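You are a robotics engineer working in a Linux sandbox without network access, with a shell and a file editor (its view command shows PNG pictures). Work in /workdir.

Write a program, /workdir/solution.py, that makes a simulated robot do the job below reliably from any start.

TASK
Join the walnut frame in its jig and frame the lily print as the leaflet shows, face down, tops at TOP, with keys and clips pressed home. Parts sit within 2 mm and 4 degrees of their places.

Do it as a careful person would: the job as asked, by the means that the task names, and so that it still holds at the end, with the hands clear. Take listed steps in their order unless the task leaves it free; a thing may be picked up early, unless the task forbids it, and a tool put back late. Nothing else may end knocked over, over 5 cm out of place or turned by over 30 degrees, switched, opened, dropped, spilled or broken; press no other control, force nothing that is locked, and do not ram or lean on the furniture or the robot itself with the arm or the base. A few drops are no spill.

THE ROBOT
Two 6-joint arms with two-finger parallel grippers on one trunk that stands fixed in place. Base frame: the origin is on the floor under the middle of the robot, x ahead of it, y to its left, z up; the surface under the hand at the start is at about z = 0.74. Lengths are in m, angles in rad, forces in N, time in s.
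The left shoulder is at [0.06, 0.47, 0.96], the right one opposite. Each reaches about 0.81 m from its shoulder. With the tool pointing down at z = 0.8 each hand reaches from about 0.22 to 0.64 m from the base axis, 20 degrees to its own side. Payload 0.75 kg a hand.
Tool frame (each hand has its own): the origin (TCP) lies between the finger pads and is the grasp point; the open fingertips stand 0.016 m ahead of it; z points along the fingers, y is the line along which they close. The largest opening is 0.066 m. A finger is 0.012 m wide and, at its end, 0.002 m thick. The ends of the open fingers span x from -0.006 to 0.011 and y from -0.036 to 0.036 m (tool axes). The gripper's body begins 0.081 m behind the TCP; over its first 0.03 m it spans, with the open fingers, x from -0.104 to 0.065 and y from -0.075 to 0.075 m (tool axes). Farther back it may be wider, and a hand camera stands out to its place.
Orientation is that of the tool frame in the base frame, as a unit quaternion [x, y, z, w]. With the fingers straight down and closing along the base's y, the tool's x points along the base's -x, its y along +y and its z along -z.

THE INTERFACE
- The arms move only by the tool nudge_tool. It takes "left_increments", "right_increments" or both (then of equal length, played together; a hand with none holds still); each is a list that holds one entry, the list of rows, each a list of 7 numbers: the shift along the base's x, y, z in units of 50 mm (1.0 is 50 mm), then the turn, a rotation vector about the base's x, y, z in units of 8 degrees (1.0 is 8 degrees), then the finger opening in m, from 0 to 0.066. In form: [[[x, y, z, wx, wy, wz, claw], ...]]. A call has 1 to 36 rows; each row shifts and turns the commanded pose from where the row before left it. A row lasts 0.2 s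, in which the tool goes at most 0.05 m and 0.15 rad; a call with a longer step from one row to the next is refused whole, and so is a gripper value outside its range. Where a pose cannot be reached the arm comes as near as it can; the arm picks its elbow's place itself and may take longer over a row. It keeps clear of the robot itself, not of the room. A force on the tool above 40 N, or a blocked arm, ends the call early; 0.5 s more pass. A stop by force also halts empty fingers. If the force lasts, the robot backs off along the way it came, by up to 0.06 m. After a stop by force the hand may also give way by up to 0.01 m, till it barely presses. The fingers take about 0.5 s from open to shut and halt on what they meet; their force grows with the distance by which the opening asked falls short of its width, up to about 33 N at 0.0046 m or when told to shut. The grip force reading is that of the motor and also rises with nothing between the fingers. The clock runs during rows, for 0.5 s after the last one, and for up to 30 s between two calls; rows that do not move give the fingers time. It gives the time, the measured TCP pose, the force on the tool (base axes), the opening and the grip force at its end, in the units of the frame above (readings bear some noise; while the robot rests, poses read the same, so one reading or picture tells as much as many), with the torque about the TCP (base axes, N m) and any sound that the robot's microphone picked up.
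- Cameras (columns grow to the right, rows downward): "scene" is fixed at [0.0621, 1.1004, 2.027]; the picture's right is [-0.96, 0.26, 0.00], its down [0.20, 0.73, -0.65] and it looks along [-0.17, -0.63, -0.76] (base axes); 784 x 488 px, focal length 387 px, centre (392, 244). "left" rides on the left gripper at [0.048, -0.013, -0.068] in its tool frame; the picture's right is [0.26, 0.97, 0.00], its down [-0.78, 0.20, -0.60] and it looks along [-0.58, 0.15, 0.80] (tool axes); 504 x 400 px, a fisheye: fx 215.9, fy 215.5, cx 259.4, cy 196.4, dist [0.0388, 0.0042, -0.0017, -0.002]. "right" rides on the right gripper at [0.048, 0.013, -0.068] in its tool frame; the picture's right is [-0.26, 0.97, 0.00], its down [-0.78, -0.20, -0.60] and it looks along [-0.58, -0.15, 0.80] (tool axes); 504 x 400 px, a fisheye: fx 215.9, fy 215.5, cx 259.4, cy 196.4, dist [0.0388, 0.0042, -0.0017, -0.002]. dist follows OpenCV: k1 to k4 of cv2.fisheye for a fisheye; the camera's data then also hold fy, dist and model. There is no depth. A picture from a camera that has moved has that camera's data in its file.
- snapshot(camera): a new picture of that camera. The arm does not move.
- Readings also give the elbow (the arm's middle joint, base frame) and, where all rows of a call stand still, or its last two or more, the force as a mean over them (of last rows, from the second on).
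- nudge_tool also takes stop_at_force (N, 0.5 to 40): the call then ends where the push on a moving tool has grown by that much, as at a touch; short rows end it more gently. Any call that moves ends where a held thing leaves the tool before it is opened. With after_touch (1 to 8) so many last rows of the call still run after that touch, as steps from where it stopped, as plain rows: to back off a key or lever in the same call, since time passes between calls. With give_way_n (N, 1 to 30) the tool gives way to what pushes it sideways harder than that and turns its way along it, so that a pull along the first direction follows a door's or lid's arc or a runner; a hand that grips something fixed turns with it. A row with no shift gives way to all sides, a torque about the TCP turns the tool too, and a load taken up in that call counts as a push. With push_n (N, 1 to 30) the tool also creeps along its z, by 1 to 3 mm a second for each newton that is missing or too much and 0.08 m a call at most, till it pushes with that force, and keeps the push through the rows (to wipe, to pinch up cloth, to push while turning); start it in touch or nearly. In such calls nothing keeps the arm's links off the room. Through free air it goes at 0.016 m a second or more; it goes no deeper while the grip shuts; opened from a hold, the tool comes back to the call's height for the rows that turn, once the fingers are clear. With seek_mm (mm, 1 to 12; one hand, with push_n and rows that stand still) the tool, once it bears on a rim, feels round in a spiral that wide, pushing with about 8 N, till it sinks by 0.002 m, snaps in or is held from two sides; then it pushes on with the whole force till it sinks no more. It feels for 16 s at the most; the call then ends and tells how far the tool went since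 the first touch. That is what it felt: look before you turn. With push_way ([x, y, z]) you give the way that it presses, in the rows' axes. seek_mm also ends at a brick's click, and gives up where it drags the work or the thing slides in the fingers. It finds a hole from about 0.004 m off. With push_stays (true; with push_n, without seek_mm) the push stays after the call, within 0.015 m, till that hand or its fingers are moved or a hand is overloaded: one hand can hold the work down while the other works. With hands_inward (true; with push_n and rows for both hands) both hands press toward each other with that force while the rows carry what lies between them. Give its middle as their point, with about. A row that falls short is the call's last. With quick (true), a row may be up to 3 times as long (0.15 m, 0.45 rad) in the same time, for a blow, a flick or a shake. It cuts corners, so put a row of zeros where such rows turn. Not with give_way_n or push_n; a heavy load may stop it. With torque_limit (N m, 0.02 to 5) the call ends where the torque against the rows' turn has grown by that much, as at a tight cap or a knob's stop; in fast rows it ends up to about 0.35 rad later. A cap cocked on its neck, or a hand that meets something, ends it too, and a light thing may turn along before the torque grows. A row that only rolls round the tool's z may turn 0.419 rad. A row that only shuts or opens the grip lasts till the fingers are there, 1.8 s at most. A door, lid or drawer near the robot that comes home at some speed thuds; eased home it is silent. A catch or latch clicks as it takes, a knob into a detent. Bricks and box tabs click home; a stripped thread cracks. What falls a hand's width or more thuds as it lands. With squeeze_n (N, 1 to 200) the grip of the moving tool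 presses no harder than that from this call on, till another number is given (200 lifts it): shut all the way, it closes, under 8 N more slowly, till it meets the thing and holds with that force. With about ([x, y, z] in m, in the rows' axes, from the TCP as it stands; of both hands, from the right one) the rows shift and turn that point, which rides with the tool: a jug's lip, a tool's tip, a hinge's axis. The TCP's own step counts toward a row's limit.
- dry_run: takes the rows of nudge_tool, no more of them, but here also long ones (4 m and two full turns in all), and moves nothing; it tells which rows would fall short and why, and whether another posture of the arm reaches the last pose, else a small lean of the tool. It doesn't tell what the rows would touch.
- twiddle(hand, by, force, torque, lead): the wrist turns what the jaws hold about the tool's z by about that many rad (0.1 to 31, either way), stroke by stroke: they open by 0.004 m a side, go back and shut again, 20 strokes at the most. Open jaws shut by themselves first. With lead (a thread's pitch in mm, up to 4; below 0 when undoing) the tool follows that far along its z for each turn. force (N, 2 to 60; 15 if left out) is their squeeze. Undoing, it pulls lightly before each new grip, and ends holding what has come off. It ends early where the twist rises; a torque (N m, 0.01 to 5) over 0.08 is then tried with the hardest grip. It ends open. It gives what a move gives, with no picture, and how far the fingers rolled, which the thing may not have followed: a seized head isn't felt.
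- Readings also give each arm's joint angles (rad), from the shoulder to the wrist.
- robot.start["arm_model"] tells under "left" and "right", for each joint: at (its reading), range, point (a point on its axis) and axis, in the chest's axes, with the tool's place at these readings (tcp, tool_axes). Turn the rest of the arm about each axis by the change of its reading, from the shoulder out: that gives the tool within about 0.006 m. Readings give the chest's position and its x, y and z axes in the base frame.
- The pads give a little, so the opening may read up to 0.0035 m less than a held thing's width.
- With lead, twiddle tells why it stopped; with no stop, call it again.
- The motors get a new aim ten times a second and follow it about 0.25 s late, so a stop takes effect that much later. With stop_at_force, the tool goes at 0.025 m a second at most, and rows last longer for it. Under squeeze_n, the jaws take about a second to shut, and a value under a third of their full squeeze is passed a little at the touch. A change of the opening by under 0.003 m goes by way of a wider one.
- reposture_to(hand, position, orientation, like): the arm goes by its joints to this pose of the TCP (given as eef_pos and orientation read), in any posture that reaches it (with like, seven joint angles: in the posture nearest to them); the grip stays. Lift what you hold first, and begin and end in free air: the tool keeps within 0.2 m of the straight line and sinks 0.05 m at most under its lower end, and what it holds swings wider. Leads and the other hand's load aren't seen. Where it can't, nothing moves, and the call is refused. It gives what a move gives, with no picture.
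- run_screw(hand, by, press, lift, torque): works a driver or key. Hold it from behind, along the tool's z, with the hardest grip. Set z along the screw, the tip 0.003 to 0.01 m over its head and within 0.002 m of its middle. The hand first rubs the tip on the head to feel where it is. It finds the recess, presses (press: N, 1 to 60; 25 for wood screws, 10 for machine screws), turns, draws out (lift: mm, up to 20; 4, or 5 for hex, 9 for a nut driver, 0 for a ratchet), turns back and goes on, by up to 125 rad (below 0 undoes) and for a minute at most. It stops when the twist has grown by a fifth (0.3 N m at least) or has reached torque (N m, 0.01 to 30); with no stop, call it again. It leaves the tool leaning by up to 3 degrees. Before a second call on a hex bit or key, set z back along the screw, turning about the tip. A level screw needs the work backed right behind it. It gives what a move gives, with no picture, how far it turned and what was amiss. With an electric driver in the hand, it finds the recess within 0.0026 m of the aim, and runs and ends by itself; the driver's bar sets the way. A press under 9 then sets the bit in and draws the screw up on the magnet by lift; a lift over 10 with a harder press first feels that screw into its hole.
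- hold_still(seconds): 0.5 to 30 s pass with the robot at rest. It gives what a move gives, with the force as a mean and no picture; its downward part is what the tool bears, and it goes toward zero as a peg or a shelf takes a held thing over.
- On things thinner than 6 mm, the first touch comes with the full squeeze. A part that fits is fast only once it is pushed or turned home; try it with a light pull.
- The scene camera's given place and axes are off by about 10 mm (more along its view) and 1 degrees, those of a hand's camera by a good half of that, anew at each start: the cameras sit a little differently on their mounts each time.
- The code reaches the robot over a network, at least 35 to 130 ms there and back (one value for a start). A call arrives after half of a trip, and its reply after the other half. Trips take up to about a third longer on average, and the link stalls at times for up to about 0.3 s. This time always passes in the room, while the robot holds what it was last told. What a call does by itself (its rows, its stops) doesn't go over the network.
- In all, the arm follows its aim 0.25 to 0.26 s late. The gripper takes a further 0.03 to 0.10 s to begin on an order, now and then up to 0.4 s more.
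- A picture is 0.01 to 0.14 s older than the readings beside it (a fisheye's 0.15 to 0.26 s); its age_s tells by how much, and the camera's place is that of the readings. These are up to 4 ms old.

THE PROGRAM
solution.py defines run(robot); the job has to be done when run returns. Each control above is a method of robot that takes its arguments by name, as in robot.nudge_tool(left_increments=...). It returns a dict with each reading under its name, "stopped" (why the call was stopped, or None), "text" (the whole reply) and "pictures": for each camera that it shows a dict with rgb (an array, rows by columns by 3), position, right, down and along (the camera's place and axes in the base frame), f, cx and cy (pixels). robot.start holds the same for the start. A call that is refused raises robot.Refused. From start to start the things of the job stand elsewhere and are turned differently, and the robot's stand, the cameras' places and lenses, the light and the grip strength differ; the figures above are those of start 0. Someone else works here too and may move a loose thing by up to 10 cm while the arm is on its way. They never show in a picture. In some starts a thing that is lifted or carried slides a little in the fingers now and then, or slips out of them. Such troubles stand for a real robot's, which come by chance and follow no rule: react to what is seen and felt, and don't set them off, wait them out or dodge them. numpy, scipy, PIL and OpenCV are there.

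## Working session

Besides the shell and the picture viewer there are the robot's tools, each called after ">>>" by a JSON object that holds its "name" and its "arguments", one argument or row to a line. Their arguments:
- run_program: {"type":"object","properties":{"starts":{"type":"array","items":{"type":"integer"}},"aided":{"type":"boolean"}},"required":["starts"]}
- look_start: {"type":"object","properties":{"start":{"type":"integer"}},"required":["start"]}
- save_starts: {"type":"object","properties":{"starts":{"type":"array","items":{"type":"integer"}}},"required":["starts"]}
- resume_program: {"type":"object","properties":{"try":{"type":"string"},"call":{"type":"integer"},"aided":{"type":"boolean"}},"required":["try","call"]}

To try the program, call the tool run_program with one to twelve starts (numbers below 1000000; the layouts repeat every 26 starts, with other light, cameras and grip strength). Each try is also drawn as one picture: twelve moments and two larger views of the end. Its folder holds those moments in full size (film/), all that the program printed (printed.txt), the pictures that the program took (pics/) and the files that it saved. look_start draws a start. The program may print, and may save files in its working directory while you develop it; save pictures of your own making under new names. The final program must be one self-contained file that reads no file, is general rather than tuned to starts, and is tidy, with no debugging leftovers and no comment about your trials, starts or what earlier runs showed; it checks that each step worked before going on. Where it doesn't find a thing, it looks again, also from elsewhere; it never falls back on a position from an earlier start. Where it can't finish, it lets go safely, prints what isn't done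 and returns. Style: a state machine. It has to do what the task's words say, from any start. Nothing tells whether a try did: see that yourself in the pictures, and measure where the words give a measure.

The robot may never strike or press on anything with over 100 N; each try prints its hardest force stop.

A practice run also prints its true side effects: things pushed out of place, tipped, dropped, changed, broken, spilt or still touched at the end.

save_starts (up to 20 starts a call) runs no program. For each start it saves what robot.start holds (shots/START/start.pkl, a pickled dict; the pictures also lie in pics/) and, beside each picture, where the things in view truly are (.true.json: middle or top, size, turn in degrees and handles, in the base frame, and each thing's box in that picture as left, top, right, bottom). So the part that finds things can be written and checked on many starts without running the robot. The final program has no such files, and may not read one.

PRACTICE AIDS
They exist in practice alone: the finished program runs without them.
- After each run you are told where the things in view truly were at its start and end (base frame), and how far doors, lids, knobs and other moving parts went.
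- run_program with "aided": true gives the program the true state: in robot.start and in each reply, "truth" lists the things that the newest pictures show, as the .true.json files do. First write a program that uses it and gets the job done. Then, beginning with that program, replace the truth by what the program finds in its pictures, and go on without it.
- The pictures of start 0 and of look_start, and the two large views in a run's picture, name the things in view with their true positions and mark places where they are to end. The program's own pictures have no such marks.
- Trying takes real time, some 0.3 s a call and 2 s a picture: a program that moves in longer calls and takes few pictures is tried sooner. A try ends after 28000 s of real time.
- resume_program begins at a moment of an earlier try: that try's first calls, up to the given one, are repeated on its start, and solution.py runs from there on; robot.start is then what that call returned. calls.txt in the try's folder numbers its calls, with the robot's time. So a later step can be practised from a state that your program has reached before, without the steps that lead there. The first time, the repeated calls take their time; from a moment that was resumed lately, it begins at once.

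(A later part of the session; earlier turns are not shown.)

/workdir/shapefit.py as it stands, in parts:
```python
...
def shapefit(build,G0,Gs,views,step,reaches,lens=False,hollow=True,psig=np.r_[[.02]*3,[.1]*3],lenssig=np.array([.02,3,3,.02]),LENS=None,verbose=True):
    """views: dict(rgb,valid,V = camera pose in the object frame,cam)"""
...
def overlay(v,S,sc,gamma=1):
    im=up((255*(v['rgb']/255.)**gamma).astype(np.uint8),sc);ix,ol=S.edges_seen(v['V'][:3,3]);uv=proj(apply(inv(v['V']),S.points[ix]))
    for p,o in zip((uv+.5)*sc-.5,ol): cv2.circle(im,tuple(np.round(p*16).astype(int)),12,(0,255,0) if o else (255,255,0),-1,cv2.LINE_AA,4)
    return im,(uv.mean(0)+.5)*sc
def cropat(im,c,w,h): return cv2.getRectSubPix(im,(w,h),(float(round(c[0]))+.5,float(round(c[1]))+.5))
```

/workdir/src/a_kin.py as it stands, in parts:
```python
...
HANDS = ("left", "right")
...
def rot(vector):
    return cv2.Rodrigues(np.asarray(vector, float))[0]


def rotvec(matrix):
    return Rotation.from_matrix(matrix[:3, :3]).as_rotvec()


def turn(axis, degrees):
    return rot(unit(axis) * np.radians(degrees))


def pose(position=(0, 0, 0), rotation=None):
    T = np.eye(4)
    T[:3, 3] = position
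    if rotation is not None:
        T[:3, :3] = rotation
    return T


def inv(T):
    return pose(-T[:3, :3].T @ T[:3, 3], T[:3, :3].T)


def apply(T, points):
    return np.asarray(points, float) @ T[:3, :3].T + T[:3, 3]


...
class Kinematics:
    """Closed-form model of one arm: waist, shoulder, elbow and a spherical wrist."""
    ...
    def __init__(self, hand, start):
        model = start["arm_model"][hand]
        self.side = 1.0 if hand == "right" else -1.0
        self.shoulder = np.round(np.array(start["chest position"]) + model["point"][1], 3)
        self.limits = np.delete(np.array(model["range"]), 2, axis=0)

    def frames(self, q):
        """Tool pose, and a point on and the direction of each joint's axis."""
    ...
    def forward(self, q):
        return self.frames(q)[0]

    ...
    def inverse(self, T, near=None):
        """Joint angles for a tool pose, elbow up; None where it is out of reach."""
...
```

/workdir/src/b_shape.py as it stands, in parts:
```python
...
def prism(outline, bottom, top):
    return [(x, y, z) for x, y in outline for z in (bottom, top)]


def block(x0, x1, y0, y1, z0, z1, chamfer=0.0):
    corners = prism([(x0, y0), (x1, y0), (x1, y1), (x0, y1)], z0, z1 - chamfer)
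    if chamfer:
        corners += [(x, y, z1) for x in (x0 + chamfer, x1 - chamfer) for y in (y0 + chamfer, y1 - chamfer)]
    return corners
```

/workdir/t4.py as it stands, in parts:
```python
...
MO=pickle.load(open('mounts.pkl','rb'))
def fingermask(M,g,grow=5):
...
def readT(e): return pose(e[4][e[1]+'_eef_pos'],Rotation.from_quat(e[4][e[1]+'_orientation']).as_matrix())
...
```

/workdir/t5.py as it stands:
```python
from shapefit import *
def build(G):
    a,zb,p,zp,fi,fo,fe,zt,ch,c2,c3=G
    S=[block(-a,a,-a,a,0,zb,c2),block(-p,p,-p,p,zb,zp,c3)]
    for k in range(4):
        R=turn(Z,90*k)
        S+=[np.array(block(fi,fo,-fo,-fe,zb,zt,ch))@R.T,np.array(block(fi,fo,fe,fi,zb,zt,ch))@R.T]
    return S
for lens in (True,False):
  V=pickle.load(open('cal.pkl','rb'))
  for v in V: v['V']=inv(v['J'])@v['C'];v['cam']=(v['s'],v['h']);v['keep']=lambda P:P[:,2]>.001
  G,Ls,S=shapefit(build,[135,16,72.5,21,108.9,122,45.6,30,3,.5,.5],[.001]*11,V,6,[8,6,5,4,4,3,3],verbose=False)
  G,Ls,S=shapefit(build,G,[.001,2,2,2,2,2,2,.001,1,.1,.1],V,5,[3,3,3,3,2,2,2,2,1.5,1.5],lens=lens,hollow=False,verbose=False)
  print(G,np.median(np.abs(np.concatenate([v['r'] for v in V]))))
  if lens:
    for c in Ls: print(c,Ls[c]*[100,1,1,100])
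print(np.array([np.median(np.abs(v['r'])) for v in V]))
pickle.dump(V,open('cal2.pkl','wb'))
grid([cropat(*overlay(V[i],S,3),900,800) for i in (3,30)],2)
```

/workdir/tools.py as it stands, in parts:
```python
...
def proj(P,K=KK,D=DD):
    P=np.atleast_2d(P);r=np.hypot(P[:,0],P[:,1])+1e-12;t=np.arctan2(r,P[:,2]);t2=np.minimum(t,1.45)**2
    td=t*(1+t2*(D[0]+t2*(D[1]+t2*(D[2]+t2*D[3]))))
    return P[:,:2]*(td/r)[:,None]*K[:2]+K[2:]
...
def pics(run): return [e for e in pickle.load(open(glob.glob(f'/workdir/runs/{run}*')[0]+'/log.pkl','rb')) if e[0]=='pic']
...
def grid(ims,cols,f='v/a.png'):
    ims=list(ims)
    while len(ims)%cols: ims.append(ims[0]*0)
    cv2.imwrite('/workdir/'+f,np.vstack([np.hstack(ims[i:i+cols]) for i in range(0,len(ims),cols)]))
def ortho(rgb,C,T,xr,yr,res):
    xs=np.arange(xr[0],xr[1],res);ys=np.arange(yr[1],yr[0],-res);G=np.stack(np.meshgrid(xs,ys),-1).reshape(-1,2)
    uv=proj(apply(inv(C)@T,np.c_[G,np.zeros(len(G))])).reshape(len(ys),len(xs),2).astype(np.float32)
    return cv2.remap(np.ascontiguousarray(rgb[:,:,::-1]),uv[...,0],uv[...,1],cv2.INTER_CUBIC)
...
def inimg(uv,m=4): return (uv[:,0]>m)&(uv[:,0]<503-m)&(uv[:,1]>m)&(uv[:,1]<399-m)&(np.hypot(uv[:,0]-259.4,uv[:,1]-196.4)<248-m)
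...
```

View /workdir/v/a.png

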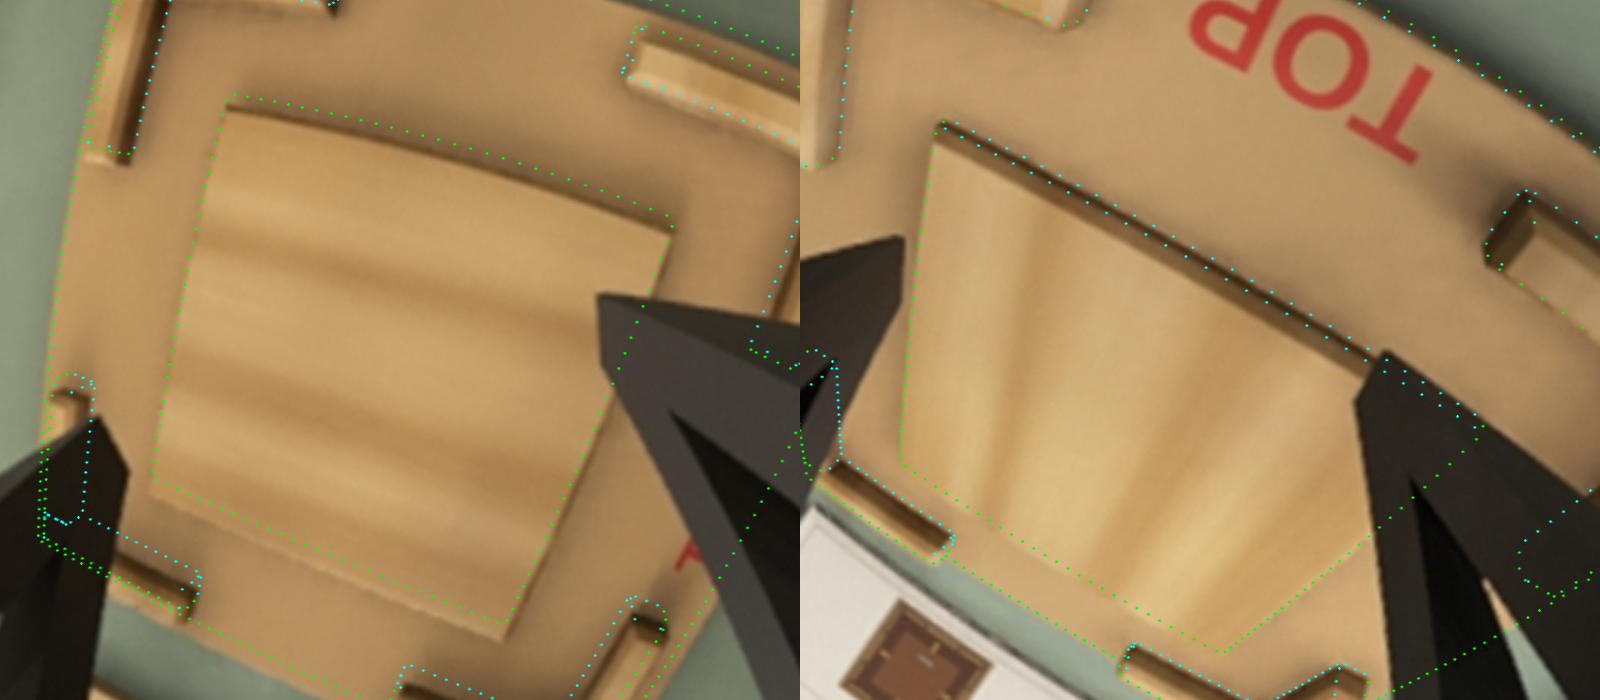

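```bash
cd /workdir && sed -i 's/for lens in (True,False)/for lens in (False,)/; s/^pickle.dump/for v in V: del v["keep"]\npickle.dump/' t5.py && python3 t5.py >/dev/null && cat > t7.py <<'E'
from shapefit import *
V=pickle.load(open('cal2.pkl','rb'))
np.set_printoptions(precision=1)
for s in(0,3,4):
  st=pickle.load(open(f'shots/{s}/start.pkl','rb'))
  for h in HANDS:
    k=Kinematics(h,st);print(s,h)
    for v in V:
        if v['cam']!=(s,h) or s==3: continue
        e=v['e'];T=v['J']@v['V']@inv(v['M']);q=np.delete(e[4][h+'_joint angles'],2);Tr=k.forward(q)
        print(q,'dp',(T[:3,3]-Tr[:3,3])*1e3,'drot(tool)',np.degrees(rotvec(inv(Tr)@T)),'dq',(k.inverse(T,q)-q)*1e3 if k.inverse(T) is not None else None)
E
python3 t7.py | sed 's/  */ /g'
```

```text
0 left
[ 1. 1. 0.5 -0.3 1.3 -1. ] dp [-3.9 -1.7 1.4] drot(tool) [ 0.2 -1.8 -1.9] dq [ -2.4 -29.6 49.2 28.4 -31.9 29.6]
[ 0.8 1. 0.7 0.2 1.4 -0.7] dp [-0.3 -1.1 5. ] drot(tool) [ 1.2 -1.8 -1.8] dq [-10.4 -14.9 17.4 37.2 -12.2 15.2]
[ 1. 1. 0.8 -0.1 1.2 -0.3] dp [-2.3 -1.3 3.5] drot(tool) [ 1.5 -1.3 -2.1] dq [ -6.3 -20.5 28.3 33.9 -22.1 20.1]
[0.8 0.9 0.9 0.3 1.3 0.1] dp [-0.1 -2.1 6.1] drot(tool) [ 1.8 -0.9 -2. ] dq [ -6.9 -16.9 18.9 32.5 -19.1 16.8]
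[ 0.9 1. 0.8 -0.1 1. 0.4] dp [-2.3 -2.1 3.6] drot(tool) [ 1.4 -0.2 -2.2] dq [ -2. -14.9 19.3 25.7 -17.4 23.3]
[0.8 0.7 1.1 0.3 1. 0.5] dp [ 0.1 -0.9 4.7] drot(tool) [ 1.8 -0. -2.3] dq [ -7.5 -14.2 17.1 32.8 -17.3 15.9]
[1. 0.9 1. 0.1 0.8 1. ] dp [1.3 0.9 3.7] drot(tool) [ 1.4 0.2 -2.9] dq [ -8.7 -15.7 24.9 33.6 -26. 17.2]
[1. 0.9 0.9 0. 0.9 1.1] dp [ 0.3 -0.5 3.9] drot(tool) [ 1.5 0.7 -2.7] dq [ -7.8 -16.8 24.5 32.1 -25.4 20.8]
[0.8 0.9 1. 0.4 0.7 1.1] dp [1.3 1. 4.3] drot(tool) [ 1.5 -0.1 -2.9] dq [ -3.6 -19.7 33.7 26.1 -34.8 23.4]
[ 1.1 0.9 0.8 -0.1 1.2 1.6] dp [-2.1 -1.6 2.3] drot(tool) [ 0.7 1.7 -2.1] dq [ -5.7 -15.5 21.9 31.5 -20.9 21.6]
[0.7 0.8 1.3 0.8 0.8 1.8] dp [2.6 1.5 6.1] drot(tool) [ 1.1 1.5 -2.4] dq [ -5.8 -20.3 28.2 35.1 -25.8 8.2]
[0.9 0.8 1.2 0.1 0.6 2.3] dp [-0.5 0.8 4.4] drot(tool) [ 0.3 1.1 -2.9] dq [ -3.2 -17.2 23.8 20.9 -22.2 29.6]
[ 1. 0.9 0.8 -0.3 1.1 2.6] dp [-2.9 -0.3 2.5] drot(tool) [-0.5 1.3 -2.1] dq [ -2.8 -22.8 34.3 22.1 -26.3 27.2]
[ 1.1 0.9 0.8 -0.3 1.2 2.6] dp [-1.3 -0.4 3.4] drot(tool) [-1.1 1.3 -2.1] dq [ -7.7 -14.5 13.1 32.9 -12. 17. ]
0 right
[ 0.7 0.5 1.4 -0.2 1. -1.6] dp [ 0.4 -9. -0.4] drot(tool) [-1.9 -3. 4.2] dq [-35. 0.9 -11.4 74.7 38.2 -1.7]
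[ 0.8 0.7 1.2 -0.1 1.2 -1.5] dp [-0.8 -6.8 2.1] drot(tool) [-1.7 -3.6 3.3] dq [-33.1 -2.3 -5.6 71.5 34.2 0.8]
[ 0.7 0.7 1.2 0.1 1.2 -1.1] dp [ 0.7 -5.9 3.8] drot(tool) [-3. -2.7 3.2] dq [-35. 1. -11.1 70.6 36.9 -0.2]
[ 0.9 0.8 1. -0.5 1.3 -1.1] dp [ -0.3 -10.7 -3.2] drot(tool) [-3.6 -2.3 3.2] dq [-31.4 -3.4 -3.2 69.2 28. 5.5]
[ 0.8 0.7 1.3 0.1 1.1 -0.9] dp [ 0.8 -1.6 4. ] drot(tool) [-3.2 -1.5 3.4] dq [-24.6 11.7 -32. 60.5 52.3 10.8]
[ 0.7 0.7 1.5 0.1 0.6 -0.8] dp [-10.9 -2.9 0.4] drot(tool) [0.9 4.6 5.2] dq [ 35.9 -9.1 1.6 -122.7 55.1 221.1]
[ 1. 0.6 1.4 -0.5 1.1 -0.6] dp [ 0.9 -12.3 -2.4] drot(tool) [-4.1 -0.3 3.7] dq [-33.6 -5.3 0.1 68.9 27.5 2.1]
[ 0.6 0.5 1.9 1. 0.7 -0.5] dp [10.9 -2.4 9.1] drot(tool) [-3.5 -0.8 4.5] dq [-39.1 5.1 -14.4 65.3 48. 6.4]
[0.7 0.4 1.8 0.5 0.6 0.1] dp [ 6. -4.7 4.6] drot(tool) [-2.4 1.4 5.1] dq [-39.8 4.1 -12.6 79.5 44.6 -6.9]
[0.8 0.5 1.3 0.1 1.3 0.4] dp [ 0.4 -5.1 4.9] drot(tool) [-3.1 2.5 3.2] dq [-34.8 -1.7 -7.4 69.7 34.4 2.3]
[0.7 0.6 1.7 0.9 0.5 0.4] dp [ 8.1 -5.4 5.8] drot(tool) [-1.5 1.6 5.1] dq [-35. 1.1 -9.9 68.5 41.8 5.6]
[0.8 0.7 1.4 0.1 1. 0.7] dp [ 2.2 -5.9 3.5] drot(tool) [-1.4 3. 4.2] dq [-33.2 -1.1 -8.8 67.9 34.7 4.2]
[ 0.9 0.7 1.2 -0. 1.1 0.9] dp [ 2.8 -7.1 1.9] drot(tool) [-1.1 3.5 3.8] dq [-35.4 2.1 -12.1 69.2 36.4 0.4]
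[ 1.1 0.4 1.7 -0.4 0.8 2.1] dp [ 4.8 -12. -1.6] drot(tool) [2.9 1. 4.8] dq [-37.4 -5.2 -0.7 69.9 27.6 -0.8]
3 left
3 right
4 left
[ 0.7 1. 0.7 0.2 1.2 -1.6] dp [ 0.2 -3.6 -5.1] drot(tool) [1.2 5.4 3.6] dq [ 36.6 44.4 -81.6 -110.8 49.2 14.9]
[ 0.9 1. 0.5 -0.2 1.4 -1.5] dp [ 2.2 -5.5 3. ] drot(tool) [-0. 5.9 2.3] dq [ 36.2 113.1 -215.8 -105.7 117.9 -26.7]
[ 1. 0.8 1. -0.4 1.1 -1. ] dp [ 1. -10. 3.8] drot(tool) [-2.5 4.2 4.8] dq [ 36.6 39.1 -64.1 -98.8 41.9 -14.6]
[ 0.8 0.8 1.1 0.2 1.3 -0.8] dp [ 1.8 -2.2 -5.5] drot(tool) [-3.4 4.7 3.5] dq [ 36.5 31.6 -50.5 -107.5 29.9 10.2]
[0.8 0.9 0.8 0.2 1.3 0. ] dp [ 1. -3.8 -4. ] drot(tool) [-6. 0.4 3. ] dq [ 39.5 39.8 -71.2 -111.6 40. 13.4]
[0.9 0.7 1.3 0.2 0.6 0.8] dp [-4. -6.5 -5.8] drot(tool) [-2.5 -2. 6.3] dq [ 34.4 23.4 -30.5 -120.1 13.9 18.1]
[0.7 0.8 1.3 0.6 0.6 0.9] dp [-8.4 -7. -8.9] drot(tool) [-2.9 -2.5 6.2] dq [ 40.5 17.1 -24.5 -140.1 4.9 40.2]
[0.9 0.8 1.2 0.1 0.8 1. ] dp [-1.4 -5.8 -3.8] drot(tool) [-2.6 -3.2 5.8] dq [ 36.1 24.7 -36.9 -116.2 20.4 14.6]
[0.9 0.8 0.9 0.2 1.3 1.1] dp [ 3. -3.8 -6.1] drot(tool) [-3.4 -4.8 3.2] dq [ 35.6 43.3 -73.1 -115.4 36.7 16.3]
[ 1. 0.8 1.2 -0.1 1.1 1.6] dp [ 2.6 -5.8 -0.3] drot(tool) [-0.3 -5.4 4.7] dq [ 36.1 27.2 -40.4 -111. 23.1 5.4]
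[1. 0.6 1.3 0.1 0.9 1.8] dp [ 0.6 -5.8 -2.9] drot(tool) [ 0.2 -4.4 5.3] dq [ 34.9 28.6 -43.9 -114. 25.6 10.5]
[ 1.2 0.9 0.8 -0.3 1.3 2. ] dp [ 2.7 -7.6 5.3] drot(tool) [ 2.6 -5. 3.3] dq [ 31.9 38.9 -67. -103.6 34.8 -11.9]
[0.9 0.6 1.4 0.2 0.5 2.2] dp [-6.5 -8.2 -5.1] drot(tool) [ 1.2 -3. 6.7] dq [ 41.9 20.1 -28.7 -144.8 15.3 42.1]
[ 1. 1. 0.6 -0.3 1.1 2.6] dp [-0.8 -7.7 2.2] drot(tool) [ 4.4 -3.1 4.1] dq [ 37.4 62.6 -109.2 -108.3 60.9 -11.1]
4 right
[ 0.8 0.6 1.1 -0.2 1.1 -1.5] dp [ 0.1 -2.2 1. ] drot(tool) [-1.4 1.1 3.4] dq [ 4.1 12.8 -28.3 -17.8 42.6 67.4]
[ 0.9 0.8 0.9 -0.1 1.4 -1.5] dp [-0.7 -3. 1.3] drot(tool) [-1.4 1.4 3.6] dq [ 5. 13.3 -29.5 -21.2 44.2 70.5]
[ 1. 1. 0.6 -0.5 1.5 -1.1] dp [-0.7 -2.9 3.5] drot(tool) [-0.7 1.7 4.2] dq [ 4.5 18.5 -42.1 -20.1 47. 66.8]
[ 0.8 0.9 0.9 0.1 1.4 -1. ] dp [-0.7 -2.8 0.7] drot(tool) [-0.5 1.8 3.5] dq [ 4.5 12.1 -25.9 -21. 38.6 70.7]
[ 0.8 0.9 1. 0.1 1.2 -0.8] dp [-0.9 -2.9 0.2] drot(tool) [-0.5 1.8 3.2] dq [ 3.3 11.9 -26. -18.2 41.7 67.3]
[ 0.8 0.8 1.3 0.1 0.8 -0.7] dp [-1.3 -0.9 -1.2] drot(tool) [-0.5 1.5 2.8] dq [ 3.8 10.2 -22.2 -16.5 37.7 64.4]
[ 1.1 0.8 1.1 -0.5 1.3 -0.6] dp [ 2.2 -1.6 4.2] drot(tool) [0.2 1.7 3.7] dq [ 2.5 13. -32.5 -17.4 41.5 62.4]
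[ 0.7 0.6 1.7 1. 0.7 -0.4] dp [-3.9 3.6 -0.3] drot(tool) [-0.4 2.2 2.5] dq [ 2.8 14.8 -27.5 -23.6 42.6 70.9]
[0.8 0.5 1.7 0.5 0.6 0.3] dp [-1.7 1.3 -1.5] drot(tool) [1. 1.7 2.8] dq [ 2.6 15.3 -30.3 -21.9 46. 71.9]
[0.8 0.7 1.1 0.1 1.4 0.5] dp [ 1.8 -3. 0.9] drot(tool) [1.7 0.9 3.5] dq [ 0.5 19.7 -40.4 -20. 49.4 67.4]
[0.8 0.7 1.5 0.7 0.5 0.6] dp [-5.1 3.5 -2. ] drot(tool) [1.4 1.4 2.5] dq [ 5.9 12. -24.3 -25.2 40.5 73.7]
[0.9 0.8 1.1 0.1 1.1 0.8] dp [ 0. -1.9 -0.5] drot(tool) [2. 0.1 3.2] dq [ 5.1 15.3 -30.3 -24.5 42.6 73.1]
[ 0.9 0.9 0.9 -0. 1.2 0.9] dp [ 1. -2.7 0.9] drot(tool) [ 2. -0.1 3.3] dq [ 3.6 18.2 -39.1 -23.2 49.1 67.7]
[ 1.1 0.3 2. -0.9 0.2 2.9] dp [ 6.2 -0.2 1.2] drot(tool) [-0.3 -1.6 2.9] dq [ -0.5 9.1 -21. -2.8 33.3 50.2]
```

```bash
cd /workdir && cat > t7.py <<'E'
from shapefit import *
V=pickle.load(open('cal2.pkl','rb'))
np.set_printoptions(precision=1)
for s in(0,3,4):
  st=pickle.load(open(f'shots/{s}/start.pkl','rb'))
  for h in HANDS:
    k=Kinematics(h,st);print(s,h);vs=[v for v in V if v['cam']==(s,h) and np.median(np.abs(v['r']))<.3]
    qr=[k.inverse(readT(v['e'])) for v in vs];qj=[np.delete(v['e'][4][h+'_joint angles'],2) for v in vs];qc=[k.inverse(v['e'][6][h]) for v in vs]
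    q0=np.delete(st['arm_model'][h]['at'],2)
    for name,Q,sg in(('off',qj,[1e-6,1e-6,1e-6]),('mount',qj,[.005,1e-6,1e-6]),('grav',qj,[.005,.05,1e-6]),('lash',qj,[.005,.05,.005])):
        dirs=np.sign(np.diff([q0]+qj,axis=0))
        def res(x,raw=False):
            R=[]
            for v,q,d in zip(vs,Q,dirs):
                T0,p,a=k.frames(q);c=p[3]+T0[:3,2]*.08;tg=np.cross(c-p,-Z);tg=(tg*a).sum(1)
                T=k.forward(q+x[:6]+x[12:18]*tg+x[18:24]*d)@pose(x[6:9]*.3,rot(x[9:12]));C=inv(v['J'])@T@v['M']
                e=np.r_[C[:3,3]-v['V'][:3,3],rotvec(C[:3,:3]@v['V'][:3,:3].T)]
                cov=np.linalg.inv(v['H'])+np.diag([.0003]*3+[.001]*3)**2
                if raw:
                    Tt=v['J']@v['V']@inv(v['M']);R.append(np.r_[T[:3,3]-Tt[:3,3],e[3:]])
                else: R.append(np.linalg.solve(np.linalg.cholesky(cov),e))
            if raw: return np.array(R)
            return np.r_[np.concatenate(R),x[6:]/np.repeat(sg,6)]
        o=least_squares(res,np.zeros(24),x_scale=np.r_[[.01]*6,np.repeat(sg,6)]);print('  ',name,round(o.cost),res(o.x,True).std(0)*1e3,o.x[:6*(1+sum(np.array(sg)>1e-5))]*1e3)
E
python3 t7.py | sed 's/  */ /g'
```

```text
0 left
 off 155 [1. 0.5 0.8 1.9 3.5 2.2] [ -6.6 -16.5 21.5 32. -19.3 18.7]
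 mount 122 [0.9 0.5 0.7 2.1 3.1 2. ] [ -6.1 -10. 13.8 31. -16.1 19.5 -0.1 -0.2 -5.8 3.3 -1.7 -0. ]
 grav 109 [0.8 0.5 0.6 2. 3. 1.9] [ -5.7 -21.3 -9.3 30. -16.1 20.5 -0.5 -0.4 -3.9 3.3 -1.1 0. 0. 15.3 82.5 38.4 -49. -0. ]
 lash 104 [0.8 0.5 0.5 2. 3.3 1.9] [ -5.9 -9.1 -5.8 30.3 -15.8 20.5 -0.6 -0.4 -2.8 3.1 -1.3 -0. -0. -7.5 75. 24.8 -63.5 -0. 0.1 0.5 -0.1 -0.6 -0.3 -0.4]
0 right
 off 196 [0.7 1.3 0.3 3.3 3.7 2.1] [-32.9 0.3 -9.1 69.3 35.4 3.3]
 mount 159 [0.6 1.1 0.3 3.3 3.6 2.1] [-32.5 -0.5 -7.7 68.7 35.2 3.8 -2.8 -1.5 -0.8 -0.9 0.7 -0. ]
 grav 141 [0.5 1.1 0.3 3.6 2.9 2.1] [-32.8 6.6 3.7 69.2 36.1 2.9 -3. -0.7 -1.6 -0.9 -0. -0. -0. -11.5 -45.1 -47.2 9.1 -0. ]
 lash 130 [0.6 1.1 0.3 3.5 2.6 1.7] [-32.9 6.4 1.9 69.7 35.6 2.3 -2.7 -0.6 -3.3 -0.5 -0.1 0. -0. -9. -39.8 -63.5 -30.5 0. -0.6 -0.1 -0.4 -0.5 -1.2 -0. ]
3 left
 off 228 [0.8 0.9 0.4 2.8 2.7 3.3] [ -5.1 -18.4 25.2 38.3 -28.1 -14.4]
 mount 172 [0.8 0.8 0.4 1.3 2.3 2.5] [ -5.2 -16.9 22.4 38.4 -25.3 -14.7 0.9 -0.3 0. 1.7 -4.4 0. ]
 grav 144 [0.7 0.8 0.5 1.9 2.1 1.9] [ -5.2 -19.2 -0.9 38.5 -24.6 -14.3 0.6 -0.2 3.2 1.6 -4.1 0. -0. -1.6 86. 115.3 -59.1 -0. ]
 lash 134 [0.7 0.6 0.5 2. 2. 1.9] [ -5.4 -19.6 3.4 38.5 -23.9 -15.4 0. -0.4 5.9 1.8 -4.4 0. 0. -4.6 76.7 58.3 -56.8 0. 0.5 0.3 0.1 -1.3 -0.2 1. ]
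3 right
 off 192 [0.8 0.6 0.8 2.1 1.7 2.2] [-21.8 -17.9 19.9 73.8 -15.8 21.2]
 mount 161 [0.9 0.5 0.7 1.7 2.1 2.4] [-21.7 -16.7 18.7 72.2 -15.5 22. 1.4 1.3 -0.4 -1.7 -2.2 -0. ]
 grav 145 [0.9 0.4 0.7 2.1 2.5 1.7] [-21.7 -28.4 22.7 72.1 -15.3 22.3 1.2 0.9 1.2 -1.6 -1.8 0. 0. 20.9 -11.2 70.6 -19.4 0. ]
 lash 134 [0.9 0.5 0.6 2.1 2.5 1.8] [-21.6 -35.9 27.8 71.5 -14.2 22.1 0.2 0.8 3.7 -1.7 -2.1 -0. -0. 32.7 -25.7 69.2 -15.6 0. 0.8 -0.6 -0.2 -0.3 -0.1 0.8]
4 left
 off 431 [0.9 1.2 0.8 3.6 5.4 3.6] [ 34.3 20.3 -26.8 -108.6 10.3 5.9]
 mount 318 [1. 1. 0.8 3.2 3.8 3.2] [ 34.5 27.1 -32.7 -109.1 11.4 6.4 -1.8 -1. -7.6 1.4 -4.2 -0. ]
 grav 295 [1. 0.9 0.8 3.4 4.3 3. ] [ 34.3 38.7 -12. -108.7 11.1 5.9 -1.9 -1.3 -10.1 1.5 -4.4 -0. 0. -16.1 -74.8 -44.6 26.9 -0. ]
 lash 257 [0.8 0.7 0.7 3.6 4. 3.5] [ 34.2 28.5 -17.8 -109.3 10.3 7.1 -1.1 -1.2 -16.7 1.1 -4.5 0. 0. 11.6 -68.1 -78.6 -12.8 0. -1.2 -0.2 1.8 -1. 0.9 -1. ]
4 right
 off 108 [0.8 0.6 0.6 1.8 1.7 1.2] [ 4.5 11.5 -24.3 -21.8 38.7 70.6]
 mount 80 [0.7 0.5 0.5 1.4 1.8 1.2] [ 4.9 12.3 -25.2 -21.9 40.2 70.9 -1.8 -1.4 -1.2 0.5 -0.9 0. ]
 grav 62 [0.6 0.4 0.4 1.8 1.7 1.3] [ 4.7 21.5 -18.5 -21.9 40.2 70.5 -1.5 -0.6 -2.1 0.1 -1.1 -0. -0. -14.5 -28.6 -18.9 46.9 0. ]
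 lash 53 [0.5 0.3 0.4 2. 1.7 1.3] [ 4.6 24.2 -24.6 -21.3 39.8 70.2 -0.8 -0.5 -3.2 0.4 -0.7 0. 0. -18. -9.3 -9.3 25.2 -0. -0.5 0.3 0.4 0.2 -0.6 -0.2]
```

```bash
cd /workdir && cat > t8.py <<'E'
from shapefit import *
np.set_printoptions(precision=2)
DOWN=np.diag([-1.,1,-1])
for run in('005','006_start0','006_start3','006_start4'):
  L=pickle.load(open(glob.glob(f'runs/{run}*')[0]+'/log.pkl','rb'));st=L[0][1]
  for h in HANDS:
    k=Kinematics(h,st);T0=k.forward(np.delete(st['arm_model'][h]['at'],2))
    E=[e for e in L if e[0]=='move' and e[1]==h and h+'_mean force' in e[4]][:38]
    if len(E)<10: continue
    def data(x):
        D=[];Tq=[]
        for e in E:
            r=e[4];q=np.delete(r[h+'_joint angles'],2)
            qc=k.inverse(pose(e[2][:3,3]+x[:3],e[2][:3,:3]@T0[:3,:3].T@DOWN@rot(x[3:6])),q)
            T,p,a=k.frames(q);J=np.vstack([np.cross(a,p[3]+T[:3,2]*x[6]-p).T,a.T])
            D.append(qc-q);Tq.append(-J.T@np.r_[r[h+'_mean force'],r[h+'_ft_torque']])
        return np.array(D),np.array(Tq)
    def res(x,show=False):
        D,Tq=data(x);R=[];C=[]
        for j in range(6):
            A=np.c_[Tq[:,j],np.ones(len(D))];c=np.linalg.lstsq(A,D[:,j],rcond=None)[0];R.append(D[:,j]-A@c);C.append(c)
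        C=np.array(C)
        if show: print('  kp',1/C[:,0],'bias',C[:,1]*1e3,'res',np.std(R,1)*1e3,'\n  tau',Tq.min(0),Tq.max(0),'\n  D',D.min(0)*1e3,D.max(0)*1e3)
        return np.r_[np.concatenate(R)*1e3,x[:3]*100]
    o=least_squares(res,np.zeros(7),x_scale=.01);print(run,h,o.x*1e3,'q0-qc0',(np.delete(st['arm_model'][h]['at'],2)-k.inverse(pose(T0[:3,3]+o.x[:3],DOWN)))*1e3);res(o.x,True)
E
python3 t8.py | sed 's/  */ /g'
```

```text
005 right [ -3.06 -4.72 1.73 -16.27 18.44 -12.86 -17.18] q0-qc0 [ 0.73 33.37 -42.87 0.87 26.44 -4.16]
 kp [ 201.95 183.3 141.16 -1556.08 143.51 -31.14] bias [-10.4 -16.37 13.61 28. -6.3 -34.96] res [1.43 1.4 2.18 1.85 1.59 2.4 ] 
 tau [-0.16 -3.43 -1.18 -0.12 -0.52 -0.09] [0.33 2. 1.08 0.11 0.52 0.05] 
 D [-14.99 -33.59 2.33 21.2 -11.93 -41.97] [ -6.91 -5.15 22.92 31.71 -0.65 -27.97]
006_start0 left [ 1.32 -0.65 12.16 5.42 -0.25 -413.95 6.83] q0-qc0 [ 0.92 12.65 20.17 1.22 -15.89 -3.79]
 kp [193.03 190.87 153.35 25.96 67.71 -83.68] bias [ -2.37 -23.47 -9.03 1.21 4.78 417.65] res [1.55 2.67 6.02 4.4 4.83 3.23] 
 tau [-0.26 -3.74 -1.14 -0.17 -0.35 -0.09] [0.21 1.88 0.97 0.16 0.42 0.11] 
 D [ -5.31 -44.1 -22.79 -8.29 -3.74 412.54] [ 0.67 -9.95 3.91 15.48 18.51 425.27]
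006_start0 right [ 0.89 -0.92 7.68 -1.95 -4.36 12.6 5.83] q0-qc0 [ 3.81 11. 11.02 -1.22 -6.49 -0.72]
 kp [ 112.53 167.74 152.89 24.98 107.92 -378.35] bias [ -2.42 -16.59 -5.9 1.26 1.43 15.05] res [1.44 3.44 4. 2.96 3.97 4.04] 
 tau [-0.19 -3.31 -1.34 -0.14 -0.28 -0.09] [0.26 1.73 1.02 0.12 0.28 0.11] 
 D [ -5.62 -39.33 -19.08 -8.77 -4.88 5.85] [ 0.81 -5.06 5.3 8.62 12.6 21.26]
006_start3 left [ 0.5 -0.3 7.29 1.25 -1.56 -259.94 30.13] q0-qc0 [ 0.69 11.27 7.24 -0.52 0.15 -3.67]
 kp [ 126.55 142.14 187.54 23.41 -442.99 -28.48] bias [ -1.32 -14.98 -6.65 0.2 -2.65 264.45] res [1.64 3.28 5.51 2.83 3.34 3.81] 
 tau [-0.34 -3.32 -1.63 -0.13 -0.77 -0.06] [0.42 1.64 1.56 0.13 0.82 0.09] 
 D [ -4.91 -42.64 -21.22 -8.72 -12.09 258.47] [ 2.51 -3.03 5.75 6.98 2.59 272.21]
006_start3 right [ 1.97 0.71 6.97 -2.25 -3.33 66.79 0.76] q0-qc0 [ 2.48 3.64 18.12 0.17 -5.88 -1.71]
 kp [ 82.88 162.9 212.27 33.4 65.86 18.37] bias [ -2.39 -9.74 -12.29 -0.29 -0.64 70.27] res [1.39 2.11 3.38 2.98 2.76 3.3 ] 
 tau [-0.28 -3.1 -1.24 -0.12 -0.34 -0.05] [0.22 1.85 1.12 0.14 0.3 0.13] 
 D [ -7.04 -28.94 -24.64 -6.03 -9.92 66.07] [ 2.22 2.25 -5.11 5.76 5.59 79.18]
006_start4 left [ 0.65 3.11 6.75 2.04 -4.89 70.34 8.32] q0-qc0 [ 6.08 14.54 3.74 0.7 -3.96 2.24]
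 kp [194.42 182.43 251.11 35.91 47.78 -61.78] bias [ -3.94 -25.97 6.02 0.56 -8.03 -70.14] res [1.79 3.15 5.79 2.45 3.69 3.19] 
 tau [-0.23 -3.66 -1.28 -0.16 -0.39 -0.08] [0.13 1.99 0.99 0.15 0.48 0.09] 
 D [ -7.47 -49.73 -6.67 -6.39 -23.66 -76.88] [ -0.11 -11.05 17.05 6.8 0.72 -62.97]
006_start4 right [ 1.18 -1.43 8.12 -2.12 -3.42 -82.88 -3.04] q0-qc0 [ 3.74 12.52 8.8 0.87 -4.38 -1.15]
 kp [ 98.62 173.3 135.64 26.01 88.2 -42.26] bias [ -3.09 -18.32 -5.83 1.18 -2.13 -80.27] res [1.35 3.64 4.08 3.34 3.79 2.99] 
 tau [-0.21 -3.96 -1.42 -0.15 -0.33 -0.09] [0.23 2.03 1.02 0.14 0.35 0.1 ] 
 D [ -6.67 -44.56 -21.28 -7.55 -12.61 -87.38] [ 0.48 -4.71 3.77 11.57 7.82 -74.04]
```

```bash
cd /workdir && cat >> shapefit.py <<'E'
OFF={(4,'left'):[34.3,20.3,-26.8,-108.6,10.3,5.9],(4,'right'):[4.5,11.5,-24.3,-21.8,38.7,70.6],(0,'left'):[-6.6,-16.5,21.5,32.,-19.3,18.7],(0,'right'):[-32.9,0.3,-9.1,69.3,35.4,3.3],(3,'left'):[-5.1,-18.4,25.2,38.3,-28.1,-14.4],(3,'right'):[-21.8,-17.9,19.9,73.8,-15.8,21.2]}
ST=pickle.load(open('/workdir/shots/4/start.pkl','rb'));KIN={h:Kinematics(h,ST) for h in HANDS}
CIRC=inimg(np.stack(np.meshgrid(np.arange(504),np.arange(400)),-1).reshape(-1,2)).reshape(400,504)
def mkview(e,s,O):
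    h=e[1];C=KIN[h].forward(np.delete(e[4][h+'_joint angles'],2)+np.array(OFF[s,h])*1e-3)@MO[s,h]
    return dict(rgb=e[3]['rgb'],valid=CIRC&~fingermask(MO[s,h],e[4][h+'_grip_width']),V=inv(O)@C,cam=(s,h))
E
cat > t9.py <<'E'
from shapefit import *
def build(G):
    yo,yi,yr,zl,m,w0,w1,d,zp,ch=G
    u=np.array([-1,1])/2**.5;n=np.array([-1,-1])/2**.5;o=np.array([107.5,-17]);c=o+u*m
    a0,a1,b0,b1=c-u*w0/2,c-u*w1/2+n*d,c+u*w0/2,c+u*w1/2+n*d
    mi=lambda y:np.array([90.5-y,y]);F=np.array([-1,1])
    S=[prism([mi(yo),mi(yr),mi(yr)*F,mi(yo)*F],0,zp),prism([mi(yr),mi(yi),mi(yi)*F,mi(yr)*F],0,zl)]
    core=[[a1[0],yo],a1,b1,[b1[0]-3,yr]]
    S.append(prism([[b1[0],yo],[b1[0],yr],[-b1[0],yr],[-b1[0],yo]],zp,24))
    for f in(1,F):
        S+=[prism(np.array(p)*f,zp,24) for p in([[b1[0],yo],[a1[0],yo],a1,b1],[[a1[0],yo],mi(yo),a0,a1],[b1,b0,mi(yr),[b1[0],yr]])]
    return S
L=pics('004');O=pose([.495,-.241,.751])
V=[mkview(L[i],4,O) for i in range(11)]
G=[-17,17,10,15,22,6.5,12.5,9,8,1]
for v in V: v['keep']=lambda P:P[:,2]>.001
G,_,S=shapefit(build,G,[.001]*10,V,1.5,[6,4,3],hollow=False,psig=np.r_[[.001]*3,[.002]*3],verbose=False)
G,_,S=shapefit(build,G,[.001,.001]+[2]*8,V,1.5,[4,3,3,2,2,1.5],hollow=False,psig=np.r_[[.001]*3,[.002]*3])
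ims=[]
for i in(0,1,2,4):
    im,_=overlay(V[i],S,5,.7);ims.append(cropat(im,proj(apply(inv(V[i]['V']),[[-.088,0,.018]]))[0]*5,500,450))
for i,xr in((1,(-.112,-.062)),(3,(-.112,-.062)),(7,(-.025,.025)),(8,(-.025,.025))):
    im=ortho((255*(V[i]['rgb']/255.)**.7).astype(np.uint8),V[i]['V'],pose([0,0,.024]),xr,(-.0225,.0225),.0001)[:450,:500].copy()
    for k in range(-20,21,5): cv2.line(im,(0,225-k*10),(10,225-k*10),(255,255,0))
    for k in range(-110,30,5): x=int(round((k*1e-3-xr[0])*1e4));cv2.line(im,(x,0),(x,10),(255,255,0))
    ims.append(im)
grid(ims,4)
E
time python3 t9.py
```

```text
4 [-17.    17.    10.34  15.16  22.54   6.43  12.85   9.05   8.17   1.  ] 0.271
3 [-17.    17.    10.35  15.22  22.59   6.43  12.93   9.06   8.12   1.  ] 0.27
3 [-17.    17.    10.35  15.2   22.61   6.44  12.93   9.06   8.19   1.  ] 0.254
2 [-17.    17.    10.31  15.22  22.64   6.45  12.87   9.06   8.24   1.  ] 0.244
2 [-17.    17.    10.31  15.23  22.66   6.45  12.84   9.06   8.25   1.  ] 0.238
1.5 [-17.    17.    10.29  15.22  22.68   6.45  12.83   9.05   8.24   1.  ] 0.228
real	0m1.793s
user	0m2.059s
sys	0m0.096s
```

View /workdir/v/a.png

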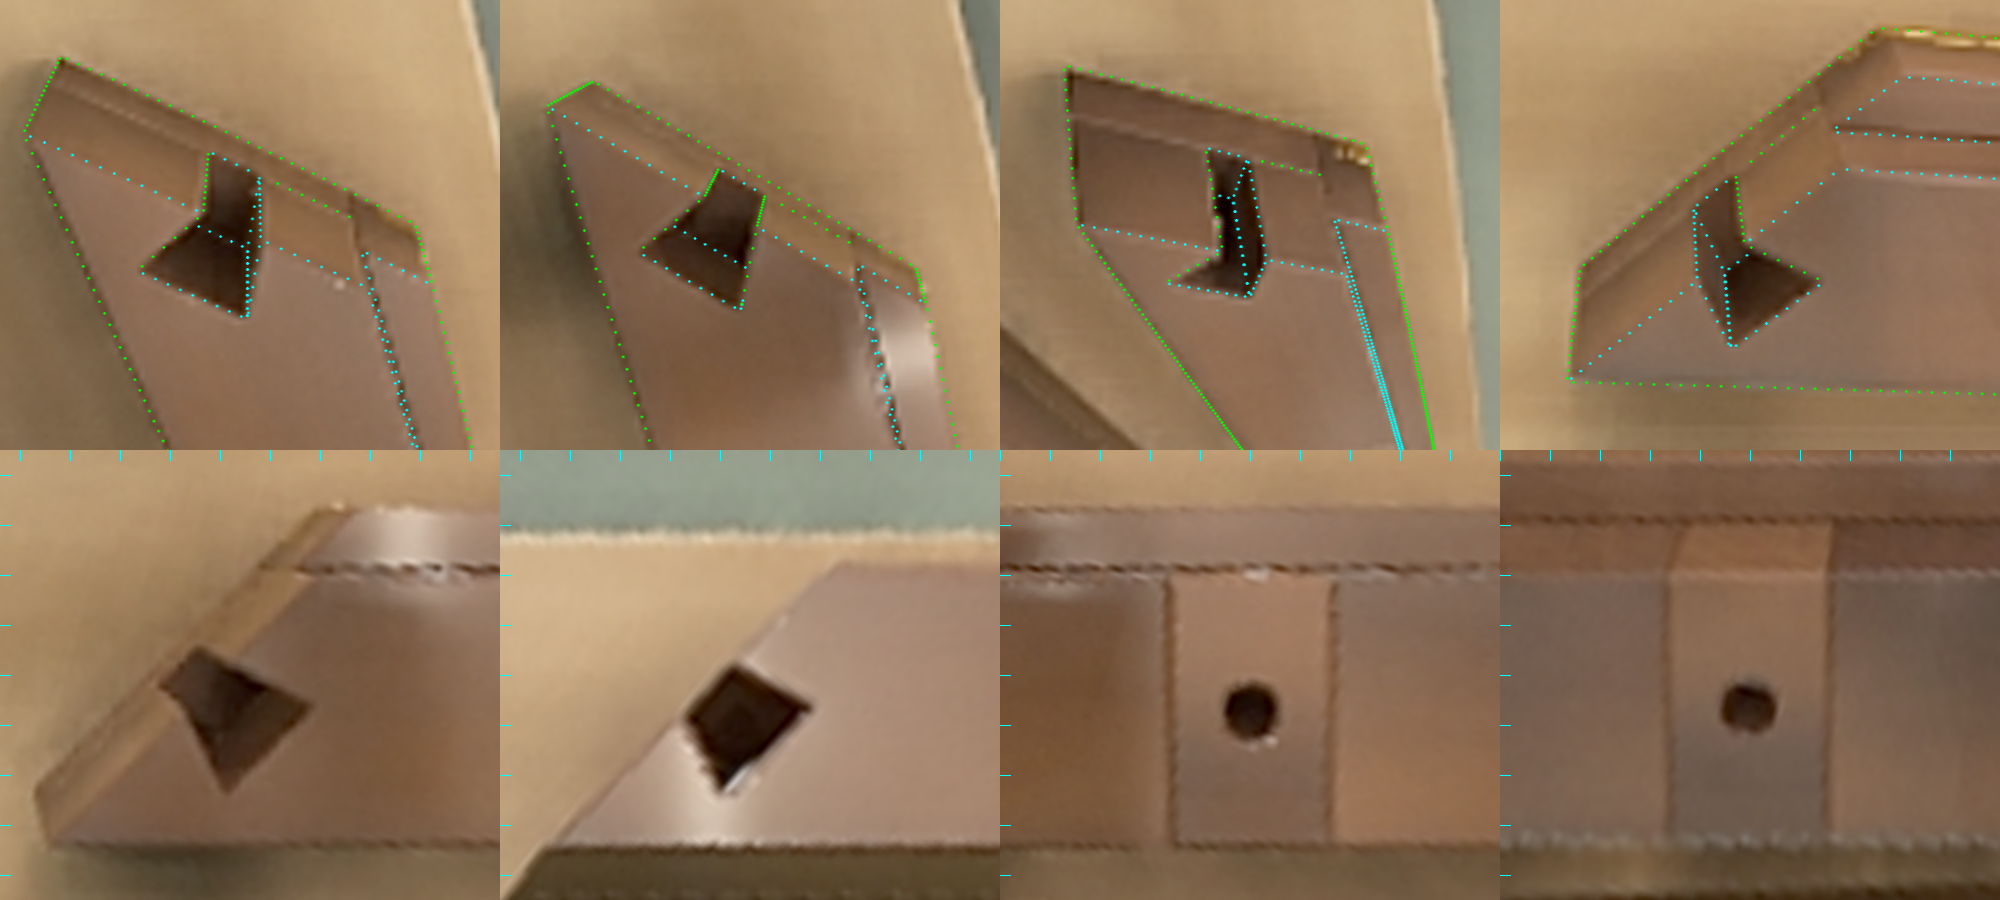

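```bash
cd /workdir && cat > t10.py <<'E'
from shapefit import *
def key(G):
    w0,w1,d,h=G
    return [prism([(0,w0/2),(0,-w0/2),(s*d,w1/2),(s*d,-w1/2)],-h,h) for s in(1,-1)]
L=pics('004');O=pose([.315,.247,.748],turn(Z,153+45))
V=[mkview(L[i],4,O) for i in range(17,23)]
ps=np.r_[[.001]*3,[.002]*3]
for v in V: v['keep']=lambda P:P[:,2]>-1
G,_,S=shapefit(key,[6,12,9,8],[.001]*4,V,1,[6,4,3],hollow=False,psig=ps,verbose=False)
G,_,S=shapefit(key,G,[1]*4,V,1,[3,2,2,1.5],hollow=False,psig=ps)
print([(v['V'][:3,3]-mkview(L[17+i],4,O)['V'][:3,3])*1e3 for i,v in enumerate(V)])
ims=[cropat(*overlay(v,S,6),400,400) for v in V[:5]]
def clip(G):
    b,f,w,t,g0,g1,gw,gh,r,pl,wf=G
    a=np.radians([-90,-54,-18,18,54,90])
    plate=[(-b+w-w*np.cos(x),w*np.sin(x)) for x in a]+[(f-wf+wf*np.cos(x),wf*np.sin(x)) for x in a]
    return [prism(plate,0,t),block(g0,g1,-gw,gw,t,gh,.6),prism([(r*np.cos(x),r*np.sin(x)) for x in np.arange(10)*np.pi/5],-pl,0)]
G=[9,22,6,2,-7,7,4,11,2.3,7,5]
O=pose([.428-.0065,.324,.759]);V=[mkview(L[i],4,O) for i in(28,29,30,31)]
R=turn(Z,57+90)@turn(Y,17);O=pose(np.array([.37,.38,.758])-R@[.0065,0,.002],R);V+=[mkview(L[i],4,O) for i in range(23,28)]
G,_,S=shapefit(clip,G,[.001]*11,V,1,[6,4,3],hollow=False,psig=ps,verbose=False)
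G,_,S=shapefit(clip,G,[1]*11,V,1,[3,2,2,1.5],hollow=False,psig=ps)
ims+=[cropat(*overlay(V[i],S,6),400,400) for i in(0,2,4,6,7)]
grid(ims,5)
O=pose([.495,.299,.74]);ims=[]
for i,z in((30,.019),(32,.011),(34,.033),(35,.033)):
    v=mkview(L[i],4,O);im=ortho(v['rgb'],v['V'],pose([0,0,z]),(-.17,.17),(-.13,.13),.0005)[:520,:680].copy()
    for k in range(-16,17):
        cv2.line(im,(340+k*20,258),(340+k*20,262+(k%5==0)*8),(255,0,0));cv2.line(im,(338,260+k*20),(342+(k%5==0)*8,260+k*20),(255,0,0))
    ims.append(im)
grid(ims,2,'v/b.png')
E
time python3 t10.py
```

```text
3 [ 6.37 11.6   8.95  8.04] 0.779
2 [ 6.32 11.49  8.79  8.34] 0.672
2 [ 6.32 11.42  8.72  8.53] 0.63
1.5 [ 6.22 11.41  8.73  8.67] 0.481
[array([ 0.83, -2.24,  1.22]), array([ 2.9 , -0.04,  2.09]), array([-1.43, -0.47, -2.72]), array([-1.28, -1.36,  1.54]), array([ 0.77, -0.52, -1.67]), array([-0.29, -2.35,  1.01])]
3 [ 9.63 22.17  5.79  1.19 -7.4   6.29  3.85 10.73  2.52  7.05  4.88] 0.808
2 [ 9.77 22.33  5.74  0.89 -7.41  6.12  3.68 10.78  2.47  7.21  4.91] 0.618
2 [ 9.84 22.55  5.72  0.58 -7.33  6.14  3.6  10.68  2.39  7.4   5.04] 0.565
1.5 [ 9.68 22.71  5.67  0.32 -7.14  6.27  3.57 10.57  2.38  7.42  5.19] 0.461
real	0m1.213s
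user	0m1.550s
sys	0m0.104s
```

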